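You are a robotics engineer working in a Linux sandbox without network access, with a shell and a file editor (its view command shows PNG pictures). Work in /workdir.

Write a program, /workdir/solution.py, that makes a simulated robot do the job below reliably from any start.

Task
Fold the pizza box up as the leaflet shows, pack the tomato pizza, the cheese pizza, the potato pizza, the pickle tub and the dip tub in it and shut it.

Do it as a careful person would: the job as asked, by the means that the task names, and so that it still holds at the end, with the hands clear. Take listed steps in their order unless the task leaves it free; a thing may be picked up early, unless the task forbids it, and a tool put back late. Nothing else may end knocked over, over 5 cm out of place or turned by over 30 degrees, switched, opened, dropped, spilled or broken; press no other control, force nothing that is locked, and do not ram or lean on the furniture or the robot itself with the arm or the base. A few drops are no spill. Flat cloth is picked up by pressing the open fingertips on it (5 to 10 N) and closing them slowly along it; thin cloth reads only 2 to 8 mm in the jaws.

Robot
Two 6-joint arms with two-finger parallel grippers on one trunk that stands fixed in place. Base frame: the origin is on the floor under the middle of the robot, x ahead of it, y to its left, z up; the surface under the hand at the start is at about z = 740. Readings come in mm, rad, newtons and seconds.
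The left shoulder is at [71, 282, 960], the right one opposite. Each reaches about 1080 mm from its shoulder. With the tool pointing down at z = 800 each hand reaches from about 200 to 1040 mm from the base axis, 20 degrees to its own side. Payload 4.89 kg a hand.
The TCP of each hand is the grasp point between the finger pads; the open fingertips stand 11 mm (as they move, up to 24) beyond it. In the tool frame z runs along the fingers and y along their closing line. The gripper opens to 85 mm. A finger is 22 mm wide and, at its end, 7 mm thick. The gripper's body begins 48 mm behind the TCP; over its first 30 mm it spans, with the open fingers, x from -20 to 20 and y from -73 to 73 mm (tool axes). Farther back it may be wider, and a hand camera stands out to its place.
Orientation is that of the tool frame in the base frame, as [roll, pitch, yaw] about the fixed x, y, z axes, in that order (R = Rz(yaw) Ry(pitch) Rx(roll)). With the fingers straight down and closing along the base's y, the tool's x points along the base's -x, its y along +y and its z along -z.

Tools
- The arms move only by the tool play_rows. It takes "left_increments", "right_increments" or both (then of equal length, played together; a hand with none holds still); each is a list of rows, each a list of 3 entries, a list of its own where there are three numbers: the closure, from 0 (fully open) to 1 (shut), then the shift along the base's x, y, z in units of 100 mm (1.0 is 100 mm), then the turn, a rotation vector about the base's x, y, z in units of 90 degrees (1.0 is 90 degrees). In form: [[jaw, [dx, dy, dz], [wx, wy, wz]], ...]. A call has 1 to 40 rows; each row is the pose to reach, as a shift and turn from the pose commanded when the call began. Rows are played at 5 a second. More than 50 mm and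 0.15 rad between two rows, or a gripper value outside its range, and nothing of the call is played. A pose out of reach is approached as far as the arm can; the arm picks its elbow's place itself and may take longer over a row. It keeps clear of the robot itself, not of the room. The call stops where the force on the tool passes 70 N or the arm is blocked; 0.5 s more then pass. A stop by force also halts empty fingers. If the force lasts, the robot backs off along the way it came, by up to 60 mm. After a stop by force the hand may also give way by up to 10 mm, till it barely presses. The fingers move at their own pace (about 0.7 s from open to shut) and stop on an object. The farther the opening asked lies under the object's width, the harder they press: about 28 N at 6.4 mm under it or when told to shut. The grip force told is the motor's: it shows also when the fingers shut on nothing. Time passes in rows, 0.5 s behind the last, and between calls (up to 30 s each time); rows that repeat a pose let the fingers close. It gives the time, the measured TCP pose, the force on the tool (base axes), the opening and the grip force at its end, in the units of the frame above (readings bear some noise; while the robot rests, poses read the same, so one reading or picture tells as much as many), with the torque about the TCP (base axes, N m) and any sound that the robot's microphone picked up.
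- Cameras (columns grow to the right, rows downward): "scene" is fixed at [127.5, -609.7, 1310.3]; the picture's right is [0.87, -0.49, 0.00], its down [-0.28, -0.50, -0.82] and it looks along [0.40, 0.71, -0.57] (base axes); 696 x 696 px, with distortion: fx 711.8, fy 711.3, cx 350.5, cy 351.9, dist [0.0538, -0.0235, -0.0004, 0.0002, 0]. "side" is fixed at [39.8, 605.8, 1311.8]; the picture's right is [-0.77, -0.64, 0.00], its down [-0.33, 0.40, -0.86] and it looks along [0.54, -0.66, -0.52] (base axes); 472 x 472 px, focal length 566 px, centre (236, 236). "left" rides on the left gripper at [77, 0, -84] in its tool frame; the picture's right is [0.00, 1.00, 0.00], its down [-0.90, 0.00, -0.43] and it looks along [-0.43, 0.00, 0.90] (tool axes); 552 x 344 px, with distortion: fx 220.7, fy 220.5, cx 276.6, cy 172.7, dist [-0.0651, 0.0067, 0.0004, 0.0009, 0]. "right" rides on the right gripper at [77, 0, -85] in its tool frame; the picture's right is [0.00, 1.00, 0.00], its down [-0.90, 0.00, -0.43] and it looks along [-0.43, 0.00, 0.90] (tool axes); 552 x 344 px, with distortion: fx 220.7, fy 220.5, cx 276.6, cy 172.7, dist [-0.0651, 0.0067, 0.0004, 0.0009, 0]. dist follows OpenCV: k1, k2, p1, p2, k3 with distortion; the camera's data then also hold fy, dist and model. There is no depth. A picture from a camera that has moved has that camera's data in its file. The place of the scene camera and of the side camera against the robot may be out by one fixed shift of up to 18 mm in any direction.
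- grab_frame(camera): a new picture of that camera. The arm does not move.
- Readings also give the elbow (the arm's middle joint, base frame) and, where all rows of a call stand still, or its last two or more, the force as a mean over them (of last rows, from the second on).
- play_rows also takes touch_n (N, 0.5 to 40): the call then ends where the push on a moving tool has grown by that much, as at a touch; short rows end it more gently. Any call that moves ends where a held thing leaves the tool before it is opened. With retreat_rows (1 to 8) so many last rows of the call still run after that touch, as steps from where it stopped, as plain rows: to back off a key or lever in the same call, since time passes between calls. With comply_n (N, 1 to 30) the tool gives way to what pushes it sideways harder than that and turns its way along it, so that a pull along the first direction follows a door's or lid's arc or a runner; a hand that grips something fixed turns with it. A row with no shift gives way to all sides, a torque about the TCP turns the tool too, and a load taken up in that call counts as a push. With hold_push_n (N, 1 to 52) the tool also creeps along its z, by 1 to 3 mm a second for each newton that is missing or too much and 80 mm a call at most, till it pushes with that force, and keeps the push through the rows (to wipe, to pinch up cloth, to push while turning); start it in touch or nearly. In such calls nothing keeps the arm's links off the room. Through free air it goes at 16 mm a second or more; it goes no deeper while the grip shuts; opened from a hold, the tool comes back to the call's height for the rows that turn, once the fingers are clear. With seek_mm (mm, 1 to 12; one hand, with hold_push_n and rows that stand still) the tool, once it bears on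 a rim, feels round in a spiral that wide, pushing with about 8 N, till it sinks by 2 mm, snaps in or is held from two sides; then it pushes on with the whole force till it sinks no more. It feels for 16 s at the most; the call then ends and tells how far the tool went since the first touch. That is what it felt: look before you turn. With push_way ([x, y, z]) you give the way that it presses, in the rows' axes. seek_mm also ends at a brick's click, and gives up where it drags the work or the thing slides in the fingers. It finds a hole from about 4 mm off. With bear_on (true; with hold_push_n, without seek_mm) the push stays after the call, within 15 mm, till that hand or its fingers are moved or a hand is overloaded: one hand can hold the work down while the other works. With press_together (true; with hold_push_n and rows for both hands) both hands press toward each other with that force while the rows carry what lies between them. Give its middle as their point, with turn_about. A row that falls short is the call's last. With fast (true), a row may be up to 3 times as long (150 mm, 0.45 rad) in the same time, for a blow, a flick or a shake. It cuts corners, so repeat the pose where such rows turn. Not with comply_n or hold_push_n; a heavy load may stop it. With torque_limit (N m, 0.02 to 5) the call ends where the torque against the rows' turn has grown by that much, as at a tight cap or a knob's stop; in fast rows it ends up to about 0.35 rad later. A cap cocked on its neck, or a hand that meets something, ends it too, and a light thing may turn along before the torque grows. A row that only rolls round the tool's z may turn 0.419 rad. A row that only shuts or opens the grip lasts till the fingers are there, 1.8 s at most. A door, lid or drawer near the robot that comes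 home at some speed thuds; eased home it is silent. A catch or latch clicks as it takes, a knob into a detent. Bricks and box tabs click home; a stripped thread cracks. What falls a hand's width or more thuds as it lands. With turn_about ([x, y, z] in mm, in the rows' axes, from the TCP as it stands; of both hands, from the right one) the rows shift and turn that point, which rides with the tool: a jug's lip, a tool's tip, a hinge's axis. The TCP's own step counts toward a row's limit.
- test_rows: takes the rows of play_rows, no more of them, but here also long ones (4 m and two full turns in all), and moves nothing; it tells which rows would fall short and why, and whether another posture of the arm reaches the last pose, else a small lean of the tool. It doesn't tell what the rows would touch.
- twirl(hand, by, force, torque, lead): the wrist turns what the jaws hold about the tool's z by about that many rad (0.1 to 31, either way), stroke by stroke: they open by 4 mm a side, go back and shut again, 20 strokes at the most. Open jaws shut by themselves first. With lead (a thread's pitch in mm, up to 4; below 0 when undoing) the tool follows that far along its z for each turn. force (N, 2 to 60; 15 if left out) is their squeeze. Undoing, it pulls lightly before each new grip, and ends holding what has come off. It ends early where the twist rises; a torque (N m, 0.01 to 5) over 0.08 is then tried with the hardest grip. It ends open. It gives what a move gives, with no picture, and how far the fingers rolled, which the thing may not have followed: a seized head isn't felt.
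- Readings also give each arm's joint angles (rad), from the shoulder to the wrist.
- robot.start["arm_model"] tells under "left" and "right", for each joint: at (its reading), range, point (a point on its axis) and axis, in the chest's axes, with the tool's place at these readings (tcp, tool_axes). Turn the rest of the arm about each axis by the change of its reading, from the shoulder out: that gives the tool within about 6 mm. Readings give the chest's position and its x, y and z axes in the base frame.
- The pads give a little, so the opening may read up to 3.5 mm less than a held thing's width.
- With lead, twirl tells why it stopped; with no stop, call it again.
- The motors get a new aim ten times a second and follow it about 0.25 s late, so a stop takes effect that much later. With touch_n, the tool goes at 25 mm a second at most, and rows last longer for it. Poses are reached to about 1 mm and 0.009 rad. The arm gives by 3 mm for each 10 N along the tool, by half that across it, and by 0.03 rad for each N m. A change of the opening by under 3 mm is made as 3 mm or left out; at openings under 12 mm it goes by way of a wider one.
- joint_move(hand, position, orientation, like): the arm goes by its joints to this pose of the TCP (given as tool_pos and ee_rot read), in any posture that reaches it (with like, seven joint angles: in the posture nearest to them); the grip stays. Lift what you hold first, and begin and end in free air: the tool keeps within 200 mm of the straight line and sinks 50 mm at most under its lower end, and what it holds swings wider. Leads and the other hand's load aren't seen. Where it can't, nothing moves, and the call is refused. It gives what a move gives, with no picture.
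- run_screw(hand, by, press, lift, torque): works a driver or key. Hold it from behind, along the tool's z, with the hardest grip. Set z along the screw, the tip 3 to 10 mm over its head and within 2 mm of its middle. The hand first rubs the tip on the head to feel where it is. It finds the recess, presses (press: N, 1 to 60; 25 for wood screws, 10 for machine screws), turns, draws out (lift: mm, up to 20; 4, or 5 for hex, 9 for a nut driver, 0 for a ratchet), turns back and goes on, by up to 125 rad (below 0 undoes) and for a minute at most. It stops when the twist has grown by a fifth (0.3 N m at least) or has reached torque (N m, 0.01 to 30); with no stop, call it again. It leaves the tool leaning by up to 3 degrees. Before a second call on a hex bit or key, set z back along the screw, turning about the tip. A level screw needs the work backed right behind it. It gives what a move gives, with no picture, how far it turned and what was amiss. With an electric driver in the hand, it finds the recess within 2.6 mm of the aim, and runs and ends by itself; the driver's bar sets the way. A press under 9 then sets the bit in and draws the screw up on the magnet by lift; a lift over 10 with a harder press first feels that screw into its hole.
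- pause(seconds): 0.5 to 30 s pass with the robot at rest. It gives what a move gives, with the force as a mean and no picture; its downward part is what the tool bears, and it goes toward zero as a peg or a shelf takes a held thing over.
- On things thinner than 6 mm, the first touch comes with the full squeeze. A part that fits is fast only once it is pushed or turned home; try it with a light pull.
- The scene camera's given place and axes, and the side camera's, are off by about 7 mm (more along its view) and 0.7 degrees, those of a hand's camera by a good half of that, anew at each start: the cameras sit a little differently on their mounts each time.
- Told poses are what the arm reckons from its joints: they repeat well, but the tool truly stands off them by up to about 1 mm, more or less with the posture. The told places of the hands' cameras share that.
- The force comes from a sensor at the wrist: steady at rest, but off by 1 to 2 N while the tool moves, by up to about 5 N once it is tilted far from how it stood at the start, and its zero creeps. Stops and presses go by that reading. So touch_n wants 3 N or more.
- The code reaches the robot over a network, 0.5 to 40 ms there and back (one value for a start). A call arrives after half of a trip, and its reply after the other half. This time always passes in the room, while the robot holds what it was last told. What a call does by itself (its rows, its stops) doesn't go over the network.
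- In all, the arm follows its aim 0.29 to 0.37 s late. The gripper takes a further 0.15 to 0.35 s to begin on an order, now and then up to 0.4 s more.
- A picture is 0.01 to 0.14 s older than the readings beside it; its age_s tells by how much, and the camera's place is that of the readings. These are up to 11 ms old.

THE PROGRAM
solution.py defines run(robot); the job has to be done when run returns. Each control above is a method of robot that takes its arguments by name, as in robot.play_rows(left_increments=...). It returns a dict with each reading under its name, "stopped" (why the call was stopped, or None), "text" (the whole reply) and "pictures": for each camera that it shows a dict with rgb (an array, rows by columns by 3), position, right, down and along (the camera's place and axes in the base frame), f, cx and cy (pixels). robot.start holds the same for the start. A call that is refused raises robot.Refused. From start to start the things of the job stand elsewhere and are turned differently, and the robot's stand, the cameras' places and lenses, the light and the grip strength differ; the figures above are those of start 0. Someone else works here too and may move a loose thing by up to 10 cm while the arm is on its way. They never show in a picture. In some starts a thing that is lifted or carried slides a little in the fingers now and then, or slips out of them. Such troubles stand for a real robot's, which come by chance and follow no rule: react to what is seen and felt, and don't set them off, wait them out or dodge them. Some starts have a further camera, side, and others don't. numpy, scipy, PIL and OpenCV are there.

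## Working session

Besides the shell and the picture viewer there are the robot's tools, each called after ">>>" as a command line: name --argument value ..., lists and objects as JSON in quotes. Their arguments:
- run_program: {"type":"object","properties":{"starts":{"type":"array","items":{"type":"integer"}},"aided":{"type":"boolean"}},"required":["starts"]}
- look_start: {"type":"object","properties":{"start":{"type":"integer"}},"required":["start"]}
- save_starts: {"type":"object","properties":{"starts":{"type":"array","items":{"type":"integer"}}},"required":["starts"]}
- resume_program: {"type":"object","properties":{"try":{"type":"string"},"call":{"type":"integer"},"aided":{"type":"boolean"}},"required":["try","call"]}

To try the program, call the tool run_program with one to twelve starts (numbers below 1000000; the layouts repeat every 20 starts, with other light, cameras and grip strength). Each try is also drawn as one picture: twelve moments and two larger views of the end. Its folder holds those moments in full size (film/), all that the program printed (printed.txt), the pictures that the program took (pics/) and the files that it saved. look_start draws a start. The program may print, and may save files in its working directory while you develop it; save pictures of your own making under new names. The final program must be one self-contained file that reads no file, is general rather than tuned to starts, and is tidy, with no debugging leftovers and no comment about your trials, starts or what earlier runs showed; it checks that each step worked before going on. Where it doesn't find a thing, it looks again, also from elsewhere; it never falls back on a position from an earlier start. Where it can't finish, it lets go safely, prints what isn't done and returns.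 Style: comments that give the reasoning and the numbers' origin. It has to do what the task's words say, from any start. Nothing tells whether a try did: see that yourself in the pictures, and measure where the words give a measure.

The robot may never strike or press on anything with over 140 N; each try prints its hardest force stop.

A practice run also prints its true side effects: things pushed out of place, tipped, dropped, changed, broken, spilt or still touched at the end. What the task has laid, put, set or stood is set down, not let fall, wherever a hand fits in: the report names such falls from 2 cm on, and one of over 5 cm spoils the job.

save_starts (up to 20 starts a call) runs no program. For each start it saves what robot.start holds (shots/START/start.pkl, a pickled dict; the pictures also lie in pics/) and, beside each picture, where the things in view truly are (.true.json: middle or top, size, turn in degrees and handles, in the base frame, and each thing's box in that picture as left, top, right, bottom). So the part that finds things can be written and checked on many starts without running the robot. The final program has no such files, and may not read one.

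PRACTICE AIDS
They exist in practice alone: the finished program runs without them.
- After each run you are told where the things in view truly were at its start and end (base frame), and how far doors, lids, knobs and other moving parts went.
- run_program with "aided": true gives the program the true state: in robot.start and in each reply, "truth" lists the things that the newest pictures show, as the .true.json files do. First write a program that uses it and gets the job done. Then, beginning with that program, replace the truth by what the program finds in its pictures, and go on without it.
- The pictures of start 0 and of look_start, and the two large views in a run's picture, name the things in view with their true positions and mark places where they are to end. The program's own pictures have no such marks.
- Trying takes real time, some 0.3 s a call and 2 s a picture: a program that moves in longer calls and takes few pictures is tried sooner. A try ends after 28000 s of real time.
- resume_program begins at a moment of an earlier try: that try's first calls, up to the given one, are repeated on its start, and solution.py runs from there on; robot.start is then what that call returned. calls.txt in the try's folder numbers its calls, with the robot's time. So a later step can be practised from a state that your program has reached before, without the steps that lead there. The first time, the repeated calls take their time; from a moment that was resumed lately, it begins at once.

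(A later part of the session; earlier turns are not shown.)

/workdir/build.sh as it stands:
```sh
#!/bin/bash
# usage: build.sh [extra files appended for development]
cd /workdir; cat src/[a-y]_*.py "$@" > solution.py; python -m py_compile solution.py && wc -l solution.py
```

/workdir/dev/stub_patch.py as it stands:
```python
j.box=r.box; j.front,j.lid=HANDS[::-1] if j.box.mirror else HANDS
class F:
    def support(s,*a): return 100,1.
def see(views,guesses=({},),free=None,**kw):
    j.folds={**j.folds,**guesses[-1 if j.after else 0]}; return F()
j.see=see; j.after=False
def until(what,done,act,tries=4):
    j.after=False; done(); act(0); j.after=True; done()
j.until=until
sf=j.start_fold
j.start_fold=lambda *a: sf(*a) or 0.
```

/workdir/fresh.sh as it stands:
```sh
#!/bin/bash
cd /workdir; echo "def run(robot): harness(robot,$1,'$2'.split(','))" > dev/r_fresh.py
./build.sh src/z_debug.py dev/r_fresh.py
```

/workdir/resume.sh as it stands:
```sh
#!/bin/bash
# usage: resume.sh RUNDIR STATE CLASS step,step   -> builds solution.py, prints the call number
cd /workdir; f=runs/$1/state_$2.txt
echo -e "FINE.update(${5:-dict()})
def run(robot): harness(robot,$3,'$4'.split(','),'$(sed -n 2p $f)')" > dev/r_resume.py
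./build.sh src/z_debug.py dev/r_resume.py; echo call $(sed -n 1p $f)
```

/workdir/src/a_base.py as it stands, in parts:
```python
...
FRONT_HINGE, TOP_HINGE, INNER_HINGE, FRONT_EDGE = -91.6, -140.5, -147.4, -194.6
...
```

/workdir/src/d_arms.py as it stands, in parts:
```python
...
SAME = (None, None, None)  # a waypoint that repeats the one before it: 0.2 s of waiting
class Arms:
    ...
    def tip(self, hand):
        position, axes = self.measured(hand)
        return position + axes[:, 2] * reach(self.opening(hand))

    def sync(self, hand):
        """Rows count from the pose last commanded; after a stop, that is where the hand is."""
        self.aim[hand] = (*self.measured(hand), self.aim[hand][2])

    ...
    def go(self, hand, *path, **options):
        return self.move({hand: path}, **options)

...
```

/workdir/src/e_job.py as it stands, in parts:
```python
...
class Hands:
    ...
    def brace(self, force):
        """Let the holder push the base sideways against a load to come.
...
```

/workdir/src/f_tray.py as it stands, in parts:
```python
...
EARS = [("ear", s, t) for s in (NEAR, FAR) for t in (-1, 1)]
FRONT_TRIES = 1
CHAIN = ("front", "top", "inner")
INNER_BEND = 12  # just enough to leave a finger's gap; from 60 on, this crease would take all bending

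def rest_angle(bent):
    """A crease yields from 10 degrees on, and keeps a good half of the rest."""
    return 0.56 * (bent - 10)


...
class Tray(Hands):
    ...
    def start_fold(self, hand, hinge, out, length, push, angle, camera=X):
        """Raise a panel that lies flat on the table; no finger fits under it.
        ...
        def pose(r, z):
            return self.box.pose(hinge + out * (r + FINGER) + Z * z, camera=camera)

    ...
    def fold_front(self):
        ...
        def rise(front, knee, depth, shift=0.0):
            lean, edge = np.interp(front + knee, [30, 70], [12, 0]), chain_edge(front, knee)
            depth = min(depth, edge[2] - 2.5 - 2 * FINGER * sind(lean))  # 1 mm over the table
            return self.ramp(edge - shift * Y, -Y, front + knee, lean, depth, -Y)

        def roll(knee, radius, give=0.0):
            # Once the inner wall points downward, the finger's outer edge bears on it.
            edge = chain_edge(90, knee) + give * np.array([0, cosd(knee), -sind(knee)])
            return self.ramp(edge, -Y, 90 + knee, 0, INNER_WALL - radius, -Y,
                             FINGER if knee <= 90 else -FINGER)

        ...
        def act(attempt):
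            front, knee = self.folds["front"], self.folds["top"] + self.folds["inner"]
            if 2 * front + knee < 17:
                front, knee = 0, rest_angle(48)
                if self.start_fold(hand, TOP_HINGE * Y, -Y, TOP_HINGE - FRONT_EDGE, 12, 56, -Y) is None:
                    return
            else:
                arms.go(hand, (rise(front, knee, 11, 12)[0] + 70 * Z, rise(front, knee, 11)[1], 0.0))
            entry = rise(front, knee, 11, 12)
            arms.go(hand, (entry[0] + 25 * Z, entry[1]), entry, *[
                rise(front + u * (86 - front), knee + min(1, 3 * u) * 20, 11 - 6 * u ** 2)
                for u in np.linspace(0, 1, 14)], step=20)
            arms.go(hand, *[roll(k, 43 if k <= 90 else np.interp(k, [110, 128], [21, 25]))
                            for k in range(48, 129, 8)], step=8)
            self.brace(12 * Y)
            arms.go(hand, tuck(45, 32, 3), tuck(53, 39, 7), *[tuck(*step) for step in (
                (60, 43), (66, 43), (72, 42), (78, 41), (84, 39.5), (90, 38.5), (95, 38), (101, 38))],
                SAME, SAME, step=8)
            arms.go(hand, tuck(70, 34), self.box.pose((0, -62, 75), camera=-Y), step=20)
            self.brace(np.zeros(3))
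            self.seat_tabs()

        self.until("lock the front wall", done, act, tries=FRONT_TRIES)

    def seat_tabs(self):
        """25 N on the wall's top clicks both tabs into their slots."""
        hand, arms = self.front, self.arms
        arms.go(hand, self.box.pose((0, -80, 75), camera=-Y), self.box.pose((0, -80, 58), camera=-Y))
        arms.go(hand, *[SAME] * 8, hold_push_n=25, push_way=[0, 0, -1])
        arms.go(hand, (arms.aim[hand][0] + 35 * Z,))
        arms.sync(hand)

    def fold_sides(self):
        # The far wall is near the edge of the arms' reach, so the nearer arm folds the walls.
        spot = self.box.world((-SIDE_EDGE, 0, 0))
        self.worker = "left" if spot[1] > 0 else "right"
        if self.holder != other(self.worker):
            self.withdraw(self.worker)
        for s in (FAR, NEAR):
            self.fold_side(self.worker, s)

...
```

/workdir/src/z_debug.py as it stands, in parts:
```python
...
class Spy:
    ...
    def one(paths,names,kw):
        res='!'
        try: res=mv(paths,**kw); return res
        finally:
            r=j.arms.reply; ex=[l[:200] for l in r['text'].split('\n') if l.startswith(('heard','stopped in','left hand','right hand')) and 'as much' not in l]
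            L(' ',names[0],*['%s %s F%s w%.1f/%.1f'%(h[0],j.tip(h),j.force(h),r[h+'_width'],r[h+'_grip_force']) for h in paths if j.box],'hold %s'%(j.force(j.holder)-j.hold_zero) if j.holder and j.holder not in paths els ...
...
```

>>> resume_program --try "049_start6" --call 78 --aided true

```text
start 6: the program ran to its end; ended at 220 s after 80 calls; force stops 0; side effects: pz box is still touched; picture: runs/053_start6/film.png
truly, at the start (base frame, mm): pizza box middle [509.0, 21.0, 741.0], turned -170.0 degrees; tomato pizza middle [765.0, 108.0, 750.0], turned 124.0 degrees; pizza box inside top [510.0, 20.0, 743.0], turned -170.0 degrees; cheese pizza middle [728.0, -128.0, 750.0], turned 83.0 degrees; potato pizza middle [749.0, -263.0, 750.0], turned 123.0 degrees; pickle tub middle [718.0, -27.0, 750.0], turned 129.0 degrees; dip tub middle [611.0, -397.0, 750.0], turned 17.0 degrees; pizza box lid flap middle [566.0, -308.0, 741.0], turned to 0.0 degrees (shut 90.0, open 0.0); pizza box front wall middle [490.0, 136.0, 741.0], turned to -0.0 degrees (shut 90.0, open 0.0); pizza box left front ear middle [599.0, 156.0, 741.0], turned to -0.0 degrees (shut 90.0, open 0.0); small croquette middle [520.0, -515.0, 759.0], turned -90.0 degrees; pizza box wall top middle [485.0, 164.0, 741.0], turned to -0.0 degrees (shut 90.0, open 0.0); pizza box inner wall middle [480.0, 191.0, 741.0], turned to 0.0 degrees (shut 90.0, open 0.0); pizza box left side middle [619.0, 40.0, 741.0], turned to 0.0 degrees (shut 90.0, open 0.0); pizza box lid middle [548.0, -203.0, 741.0], turned to 0.0 degrees (shut 90.0, open 0.0); chicken bite middle [442.0, -510.0, 758.0], turned -90.0 degrees
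truly, at the end (base frame, mm): pizza box middle [507.0, 21.0, 741.0], turned -170.0 degrees; tomato pizza middle [765.0, 108.0, 750.0], turned 124.0 degrees; pizza box inside top [508.0, 19.0, 743.0], turned -170.0 degrees; cheese pizza middle [728.0, -128.0, 750.0], turned 83.0 degrees; potato pizza middle [749.0, -263.0, 750.0], turned 123.0 degrees; pickle tub middle [718.0, -27.0, 750.0], turned 129.0 degrees; dip tub middle [611.0, -397.0, 750.0], turned 17.0 degrees; pizza box left back ear middle [581.0, -58.0, 766.0], turned to 86.1 degrees (shut 90.0, open 0.0); pizza box back wall middle [527.0, -93.0, 742.0], turned to 0.4 degrees (shut 90.0, open 0.0); pizza box right back ear middle [465.0, -78.0, 766.0], turned to 85.7 degrees (shut 90.0, open 0.0); pizza box left side middle [592.0, 36.0, 766.0], turned to 90.0 degrees (shut 90.0, open 0.0); pizza box right side middle [422.0, 6.0, 766.0], turned to 90.0 degrees (shut 90.0, open 0.0); pizza box inner wall middle [493.0, 104.0, 766.0], turned to 89.3 degrees (shut 90.0, open 0.0); pizza box wall top middle [492.0, 108.0, 791.0], turned to 89.9 degrees (shut 90.0, open 0.0); pizza box front wall middle [492.0, 112.0, 766.0], turned to 89.4 degrees (shut 90.0, open 0.0); pizza box left front ear middle [548.0, 118.0, 766.0], turned to 89.6 degrees (shut 90.0, open 0.0)
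truly, parts that move: pizza box lid flap turns from 90 (shut) to 0 (open) degrees: 0 at the start, 0 to 0 on the way, 0 at the end; pizza box front wall turns from 90 (shut) to 0 (open) degrees: -0 at the start, -0.1 to 90.5 on the way, 89.4 at the end; pizza box left front ear turns from 90 (shut) to 0 (open) degrees: -0 at the start, -0 to 90.2 on the way, 89.6 at the end; pizza box wall top turns from 90 (shut) to 0 (open) degrees: -0 at the start, -0 to 98 on the way, 89.9 at the end; pizza box inner wall turns from 90 (shut) to 0 (open) degrees: 0 at the start, 0 to 106.9 on the way, 89.3 at the end; pizza box left side turns from 90 (shut) to 0 (open) degrees: 0 at the start, 0 to 90 on the way, 90 at the end; pizza box lid turns from 90 (shut) to 0 (open) degrees: 0 at the start, -0.2 to 0 on the way, -0.2 at the end; pizza box right front ear turns from 90 (shut) to 0 (open) degrees: 86.2 at the start, 86.2 to 90.1 on the way, 89.6 at the end
ALL DONE 158 calls
```

```bash
cd /workdir && sed -n '/touch/,$p' runs/053_start6/log.txt | cut -c1-170 | sed 's/ e[NF]b=[0-9/]*//g; s/w0.0\/[0-9.]*//'
```

```text
96 182   start_fold l [  -0.  -211.5    0.5] F[-0.5  1.2  0.6]  hold [ 1.5  9.1 47.9] touch
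97 183   start_fold l [  -0.5 -210.1    0.8] F[-0.9  0.6  0.3]  hold [ 1.5  9.  47.8] 
98 185   start_fold l [   0.5 -205.2    0.8] F[-1.1 -0.6 -0.1]  hold [ 1.5  8.5 47.7] touch
99 186   start_fold l [  -0.5 -205.2    0.2] F[  1.2 -14.7   0.6]  hold [ 1.5  9.5 47.5] 
102 186       true sN=87 eNf=86 sF=87 [-0.2  0.2 -0.2]
103 187   start_fold l [  -0.5 -205.2    0.2] F[ -0.6 -13.9   0.7]  hold [ 1.4  9.4 47.5] 
104 188   start_fold l [  -0.5 -205.2    0.1] F[-0.  -9.2  0.1]  hold [ 1.3  8.9 47.4] 
105 190   start_fold l [  -0.7 -181.7   44.3] F[ 0.2 -6.6  5.7]  hold [ 1.3  8.8 47.5] 
108 190       true top=26 inner=35 sN=87 eNf=86 sF=87 [-0.2  0.2 -0.2]
109 191   start_fold l [  -1.  -211.1   44.4] F[-1.2  1.2  1. ]  hold [ 1.2  8.9 47.7] 
110 192   brace r [-2.3 31.   3. ] F[-1.3  1.8 49.2]   
111 194   fold_front l [  -0.6 -196.3   20.2] F[-0.8 -2.7  0. ]  hold [ 0.2  1.2 49.4] 
114 194       true front=2 top=13 inner=18 sN=87 eNf=86 sF=87 [-0.2  0.2 -0.2]
115 196   fold_front l [  -0.6 -161.7   68.8] F[-0.7 -1.9 -0.6]  hold [-0.3  1.3 49.1] 
118 196       true front=28 top=22 inner=28 sN=87 eNf=86 sF=87 [-0.2  0.2 -0.2]
119 197   fold_front l [  -0.7 -121.6   89.3] F[-0.7 -1.3  1. ]  hold [ 0.   1.7 49.2] 
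122 197       true front=58 top=20 inner=26 sN=87 eNf=86 sF=87 [-0.2  0.2 -0.2]
123 199   fold_front l [ -0.8 -78.   91.4] F[-0.4 -0.5  1.8]  hold [ 0.1  1.5 49.1] 
126 199       true front=88 top=17 inner=22 sN=87 eNf=89 sF=87 [-0.2  0.2 -0.2]
127 201   fold_front l [ -0.9 -56.4  69.2] F[-1.5 -1.8  3. ]  hold [ 0.2  1.6 49.2] 
130 201       true front=90 top=40 inner=33 eNf=90 sF=87 eFf=90 [-0.2  0.2 -0.2]
131 202   fold_front l [ -0.7 -52.3  48.6] F[-0.3  1.7  5.9]  hold [-0.2  1.5 49.3] 
134 202       true front=90 top=71 inner=33 eNf=90 sF=88 eFf=90 [-0.2  0.2 -0.2]
135 203   fold_front l [ -0.5 -52.8  38.4] F[-1.9  1.6  4.8]  hold [ 0.   1.8 49. ] 
138 203       true front=90 top=91 inner=32 eNf=90 sF=89 eFf=90 [-0.2  0.2 -0.2]
139 205   brace r [-2.3 31.5  2.8] F[ -3.  -11.6  50.5]   
140 207   fold_front l [ -0.5 -54.   10.7] F[0.4 3.3 3.6]  hold [ -2.1 -11.3  50.7] 
143 207       true front=90 top=98 inner=55 eNf=90 sF=90 eFf=90 [-0.2  0.2 -0.2]
144 208   fold_front l [ -0.8 -64.7  12.5] F[ 0.5 21.3  3.9]  hold [ -2.2 -11.7  50.9] 
147 208       true front=89 top=80 inner=88 eNf=90 sF=90 eFf=90 [-0.2  0.2 -0.2]
148 210   fold_front l [ -0.9 -73.3  12.9] F[-1.7 17.5  4. ]  hold [ -1.7 -12.2  50.7] 
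151 210       true front=90 top=73 inner=107 eNf=90 sF=90 eFf=90 [-0.2  0.2 -0.2]
152 211   fold_front l [ -0.4 -61.7  75.2] F[0.4 0.6 0.5]  hold [ -2.  -11.2  50.4] 
153 212   brace r [-2.2 31.5  2.8] F[-0.1 -1.2 49.9]   
154 213   seat_tabs l [ -0.8 -80.2  58.2] F[-0.3  1.   0.8]  hold [ 1.8 -0.3 50.5] 
155 216   seat_tabs l [ -0.8 -78.6  51.3] F[ 5.2  1.3 24.6]  hold [ 0.  -1.4 49.2]  heard: click, click
156 216   seat_tabs l [ -0.5 -79.8  76.3] F[0.1 0.7 0.1]  hold [ 0.3 -0.9 49.4] 
157 220   look l [  -9.9 -150.5  231.3] F[-0.7  0.6  0.1] w85.0/0.1 hold [ 0.9 -0.5 50. ] 
158 220 SEE [507.1  20.8 190.3] err [ 0.1 -0.2  0.3] n=143 0.95 front=89/89 top=90/90 inner=90/89 sN=87/90 eNf=88/? sF=87/90 eFf=88/90
```

```bash
cd /workdir && cp src/f_tray.py dev/keep/f_tray_053.py && python - <<'EOF'
p='src/f_tray.py'; s=open(p).read()
s=s.replace("INNER_BEND = 12 ","INNER_BEND = 35 ")
s=s.replace("TOP_HINGE - FRONT_EDGE, 12, 56, -Y)","TOP_HINGE - FRONT_EDGE, 18, 54, -Y)")
old=s[s.index("            entry = rise(front, knee, 11, 12)"):s.index("            self.brace(12 * Y)")]
new='''            # The finger must never slide down the card here: that would bend the inner crease.
            if front < 22:
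                entry = rise(front, knee, 11, 12)
                arms.go(hand, (entry[0] + 25 * Z, entry[1]), entry, *[
                    rise(front + u * (66 - front), knee + min(1, 3 * u) * 20, 11 - 4 * u)
                    for u in np.linspace(0, 1, 11)], rise(45, knee + 10, 7), rise(30, knee, 7, 14), step=20)
                front = rest_angle(66)
            arms.go(hand, rise(front, knee, 33, 14), *[
                rise(front + u * (88 - front), knee + np.interp(u, [0, 0.3, 1], [0, 18, 12]), 33 - 4 * u)
                for u in np.linspace(0, 1, 10)], step=20)
            # The crease that has been bent more is the softer one.  A push close to the knee (10 N,
            # under which the arm gives 4 mm) makes the top crease yield all the same.
            arms.go(hand, *[roll(k, 18, np.interp(k, [36, 54], [1, 4])) for k in range(36, 91, 6)],
                    SAME, SAME)
            arms.go(hand, roll(90, 18), roll(90, 43), *[roll(k, np.interp(k, [110, 128], [21, 25]))
                                                        for k in range(98, 129, 6)], step=8)
'''
s=s.replace(old,new)
open(p,'w').write(s)
EOF
./resume.sh 049_start6 fold_front Tray fold_front "fold_front=4,start_fold=9"
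```

```text
986 solution.py
call 78
```

>>> resume_program --try "049_start6" --call 78 --aided true

```text
start 6: the program ran to its end; ended at 229 s after 100 calls; force stops 0; side effects: pz box is still touched; picture: runs/054_start6/film.png
truly, at the start (base frame, mm): pizza box middle [509.0, 21.0, 741.0], turned -170.0 degrees; tomato pizza middle [765.0, 108.0, 750.0], turned 124.0 degrees; pizza box inside top [510.0, 20.0, 743.0], turned -170.0 degrees; cheese pizza middle [728.0, -128.0, 750.0], turned 83.0 degrees; potato pizza middle [749.0, -263.0, 750.0], turned 123.0 degrees; pickle tub middle [718.0, -27.0, 750.0], turned 129.0 degrees; dip tub middle [611.0, -397.0, 750.0], turned 17.0 degrees; pizza box lid flap middle [566.0, -308.0, 741.0], turned to 0.0 degrees (shut 90.0, open 0.0); pizza box front wall middle [490.0, 136.0, 741.0], turned to -0.0 degrees (shut 90.0, open 0.0); pizza box left front ear middle [599.0, 156.0, 741.0], turned to -0.0 degrees (shut 90.0, open 0.0); small croquette middle [520.0, -515.0, 759.0], turned -90.0 degrees; pizza box wall top middle [485.0, 164.0, 741.0], turned to -0.0 degrees (shut 90.0, open 0.0); pizza box inner wall middle [480.0, 191.0, 741.0], turned to 0.0 degrees (shut 90.0, open 0.0); pizza box left side middle [619.0, 40.0, 741.0], turned to 0.0 degrees (shut 90.0, open 0.0); pizza box lid middle [548.0, -203.0, 741.0], turned to 0.0 degrees (shut 90.0, open 0.0); chicken bite middle [442.0, -510.0, 758.0], turned -90.0 degrees
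truly, at the end (base frame, mm): pizza box middle [507.0, 21.0, 741.0], turned -170.0 degrees; tomato pizza middle [765.0, 108.0, 750.0], turned 124.0 degrees; pizza box inside top [507.0, 20.0, 743.0], turned -170.0 degrees; cheese pizza middle [728.0, -128.0, 750.0], turned 83.0 degrees; potato pizza middle [749.0, -263.0, 750.0], turned 123.0 degrees; pickle tub middle [718.0, -27.0, 750.0], turned 129.0 degrees; dip tub middle [611.0, -397.0, 750.0], turned 17.0 degrees; pizza box left back ear middle [581.0, -57.0, 766.0], turned to 86.1 degrees (shut 90.0, open 0.0); pizza box back wall middle [527.0, -93.0, 742.0], turned to 0.5 degrees (shut 90.0, open 0.0); pizza box right back ear middle [464.0, -78.0, 766.0], turned to 85.7 degrees (shut 90.0, open 0.0); pizza box left side middle [592.0, 36.0, 766.0], turned to 89.9 degrees (shut 90.0, open 0.0); pizza box right side middle [422.0, 6.0, 766.0], turned to 89.9 degrees (shut 90.0, open 0.0); pizza box inner wall middle [493.0, 105.0, 766.0], turned to 89.5 degrees (shut 90.0, open 0.0); pizza box wall top middle [492.0, 108.0, 791.0], turned to 89.7 degrees (shut 90.0, open 0.0); pizza box front wall middle [491.0, 112.0, 766.0], turned to 89.4 degrees (shut 90.0, open 0.0); pizza box left front ear middle [548.0, 118.0, 766.0], turned to 89.6 degrees (shut 90.0, open 0.0)
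truly, parts that move: pizza box lid flap turns from 90 (shut) to 0 (open) degrees: 0 at the start, 0 to 0 on the way, 0 at the end; pizza box front wall turns from 90 (shut) to 0 (open) degrees: -0 at the start, -0 to 90.6 on the way, 89.4 at the end; pizza box left front ear turns from 90 (shut) to 0 (open) degrees: -0 at the start, -0 to 90.5 on the way, 89.6 at the end; pizza box wall top turns from 90 (shut) to 0 (open) degrees: -0 at the start, -0 to 97.5 on the way, 89.7 at the end; pizza box inner wall turns from 90 (shut) to 0 (open) degrees: 0 at the start, 0 to 106.7 on the way, 89.5 at the end; pizza box left side turns from 90 (shut) to 0 (open) degrees: 0 at the start, 0 to 90 on the way, 89.9 at the end; pizza box lid turns from 90 (shut) to 0 (open) degrees: 0 at the start, -0.2 to 0 on the way, -0.2 at the end; pizza box right front ear turns from 90 (shut) to 0 (open) degrees: 86.2 at the start, 86.2 to 90.2 on the way, 89.6 at the end
ALL DONE 178 calls
```

```bash
cd /workdir && sed -n '/touch/,$p' runs/054_start6/log.txt | cut -c1-170 | sed 's/ e[NF][bf]=[0-9/]*//g; s/w0.0\/[0-9.]*//; s/hold .*\]//' | paste -sd' ' | sed 's/ \([0-9]* [0-9]*   [a-z]\)/\n\1/g; s/  */ /g'
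```

```text
96 182 start_fold l [ -0.3 -211. 0.3] F[-0.9 0.7 1.4] touch
97 183 start_fold l [ -0.3 -209.9 1.2] F[-0.5 0.2 0.6] 
98 185 start_fold l [ 0.2 -205.1 0.8] F[-0.8 -0.2 0.5] touch
99 186 start_fold l [ -0.4 -205. 0.3] F[ -1.2 -21.5 1.3] 102 186 
 true sN=87 sF=87 [-0. 0.3 -0.2]
103 188 start_fold l [ -0.3 -204.8 0.2] F[ -0.6 -18.6 0.6] 
104 189 start_fold l [ -0.8 -180.8 39.6] F[-1.2 -4.9 2.6] 107 189 
 true front=2 top=14 inner=46 sN=87 sF=87 [-0. 0.3 -0.2]
108 191 start_fold l [ -0.6 -211.3 43.4] F[-0.3 1.3 0.1] 
109 192 brace r [-2.5 31. 2.8] F[-0.7 2.7 48.5] 
110 194 fold_front l [ -0.2 -196.5 21. ] F[-0. -1.3 0.3] 113 194 
 true front=4 top=4 inner=25 sN=87 sF=87 [-0. 0.3 -0.2]
114 195 fold_front l [ -0.6 -162.9 68.6] F[-1. -1.5 -1.3] 117 195 
 true front=27 top=11 inner=39 sN=87 sF=87 [-0. 0.3 -0.2]
118 196 fold_front l [ -0.7 -124.4 89.8] F[-0.7 -0.8 0.8] 121 196 
 true front=55 top=11 inner=37 sN=87 sF=87 [-0. 0.3 -0.2]
122 199 fold_front l [ -0.5 -194.7 57.5] F[-0.8 1.9 0.5] 125 199 
 true front=25 top=2 inner=20 sN=87 sF=87 [-0. 0.3 -0.2]
126 200 fold_front l [ -0.1 -152.8 54.8] F[-0.7 -0.6 0.3] 129 200 
 true front=46 top=5 inner=26 sN=87 sF=87 [-0. 0.3 -0.2]
130 202 fold_front l [ -0.3 -118.9 70.7] F[ 0. -1.1 -0.6] 133 202 
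 true front=70 top=6 inner=27 sF=87 [-0. 0.3 -0.2]
134 203 fold_front l [ -0.8 -95.9 73.6] F[-0.6 -1.2 1.1] 137 203 
 true front=88 top=6 inner=27 sF=87 [-0. 0.3 -0.2]
138 205 fold_front l [ -0.9 -85. 67.7] F[ 0.9 -4.1 5.4] 141 205 
 true front=91 top=16 inner=41 sF=87 [-0. 0.3 -0.2]
142 206 fold_front l [ -0.9 -79.6 59.3] F[ 0.2 -3.4 6.5] 145 206 
 true front=91 top=38 inner=44 sF=87 [-0. 0.3 -0.2]
146 208 fold_front l [ -0.7 -78.2 56. ] F[ 0. -1.5 10.2] 149 208 
 true front=90 top=48 inner=41 sF=87 [-0. 0.3 -0.2]
150 210 fold_front l [ -0.7 -53.1 51.3] F[ 1. -0.8 5.8] 153 210 
 true front=90 top=59 inner=41 sF=88 [-0. 0.3 -0.2]
154 211 fold_front l [ -0.9 -52.4 38.5] F[1.2 1.4 5.4] 157 211 
 true front=90 top=83 inner=41 sF=89 [-0. 0.3 -0.2]
158 212 brace r [-2.4 31.1 2.9] F[-2.3 -8.2 48.6] 
159 214 brace r [-2.5 31.2 2.8] F[ -0.6 -10.6 48.9] 
160 215 fold_front l [ -0.9 -54.2 11.2] F[-0.7 3.6 3.5] 163 215 
 true front=90 top=98 inner=57 sF=90 [-0. 0.3 -0.2]
164 217 fold_front l [ -1.1 -65.5 13.4] F[-0.6 20.5 5. ] 167 217 
 true front=89 top=79 inner=89 sF=90 [-0. 0.3 -0.2]
168 218 fold_front l [ -1.1 -73.5 13.8] F[-1.9 18.3 3.2] 171 218 
 true front=90 top=74 inner=107 sF=90 [-0. 0.3 -0.2]
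172 220 fold_front l [ -0.6 -61.9 75.5] F[-0.7 0.7 -0.1] 
173 221 brace r [-2.4 31. 2.8] F[ 0.2 -1.5 50.2] 
174 222 seat_tabs l [ -0.5 -80.5 58.5] F[-0.9 0.6 0.9] 
175 224 seat_tabs l [ -0.7 -79.1 51.5] F[ 3.2 1.2 24.2] heard: click, click
176 226 seat_tabs l [ 0.2 -80.6 76.6] F[-1.3 0.1 -0.4] 
177 229 look l [ -10.5 -149.8 230.2] F[-0.5 1. 0. ] w85.0/0.1 178 229 SEE [506.9 20.9 190.3] err [-0.1 -0.1 0.3] n=142 0.95 front=89/89 top=90/90 inner=90/90 sN=87/90? sF=87/90
```

```bash
cd /workdir && python - <<'EOF'
p='src/f_tray.py'; s=open(p).read()
s=s.replace("FRONT_TRIES = 1\n","").replace("tries=FRONT_TRIES","tries=5")
s=s.replace("INNER_BEND = 35  # just enough to leave a finger's gap; from 60 on, this crease would take all bending","INNER_BEND = 35  # what raising the front wall's free edge off the table does to the inner crease")
s=s.replace('''                if self.start_fold(hand, TOP_HINGE * Y, -Y, TOP_HINGE - FRONT_EDGE, 18, 54, -Y) is None:''','''                if self.start_fold(hand, TOP_HINGE * Y, -Y, TOP_HINGE - FRONT_EDGE,
                                   14 + 2 * min(attempt, 2), 54, -Y) is None:''')
old=s[s.index("    def seat_tabs(self)"):s.index("    def fold_sides")]
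new='''    def seat_tabs(self):
        """25 N on the wall's top clicks both tabs into their slots; else press right over each."""
        hand, arms = self.front, self.arms
        heard = arms.clicks
        for x in (0, 48, -48):
            arms.go(hand, *[self.box.pose((x, -80, z), camera=-Y) for z in (75, 58)])
            arms.go(hand, *[SAME] * 8, hold_push_n=25 + abs(x) / 6, push_way=[0, 0, -1])
            on_wall = self.tip(hand)[2] > 47
            arms.go(hand, (arms.aim[hand][0] + 35 * Z,))
            arms.sync(hand)
            if arms.clicks - heard >= 2 or not on_wall:
                return

'''
s=s.replace(old,new)
open(p,'w').write(s)
EOF
python dev/stub.py Tray fold_sides,fold_ears,fold_front 6 11 && ./fresh.sh Tray survey,fold_sides,fold_ears,fold_front
```

```text
6 t=193 wristx 197.27@fold_side.act:765 arms 121.08@fold_front.act:866
11 t=187 limit 0.14@fold_ear.act:795 wristx 103.44@fold_side.act:765 axis 208.47@fold_ear.act:794 arms 121.1@fold_front.act:866
990 solution.py
```

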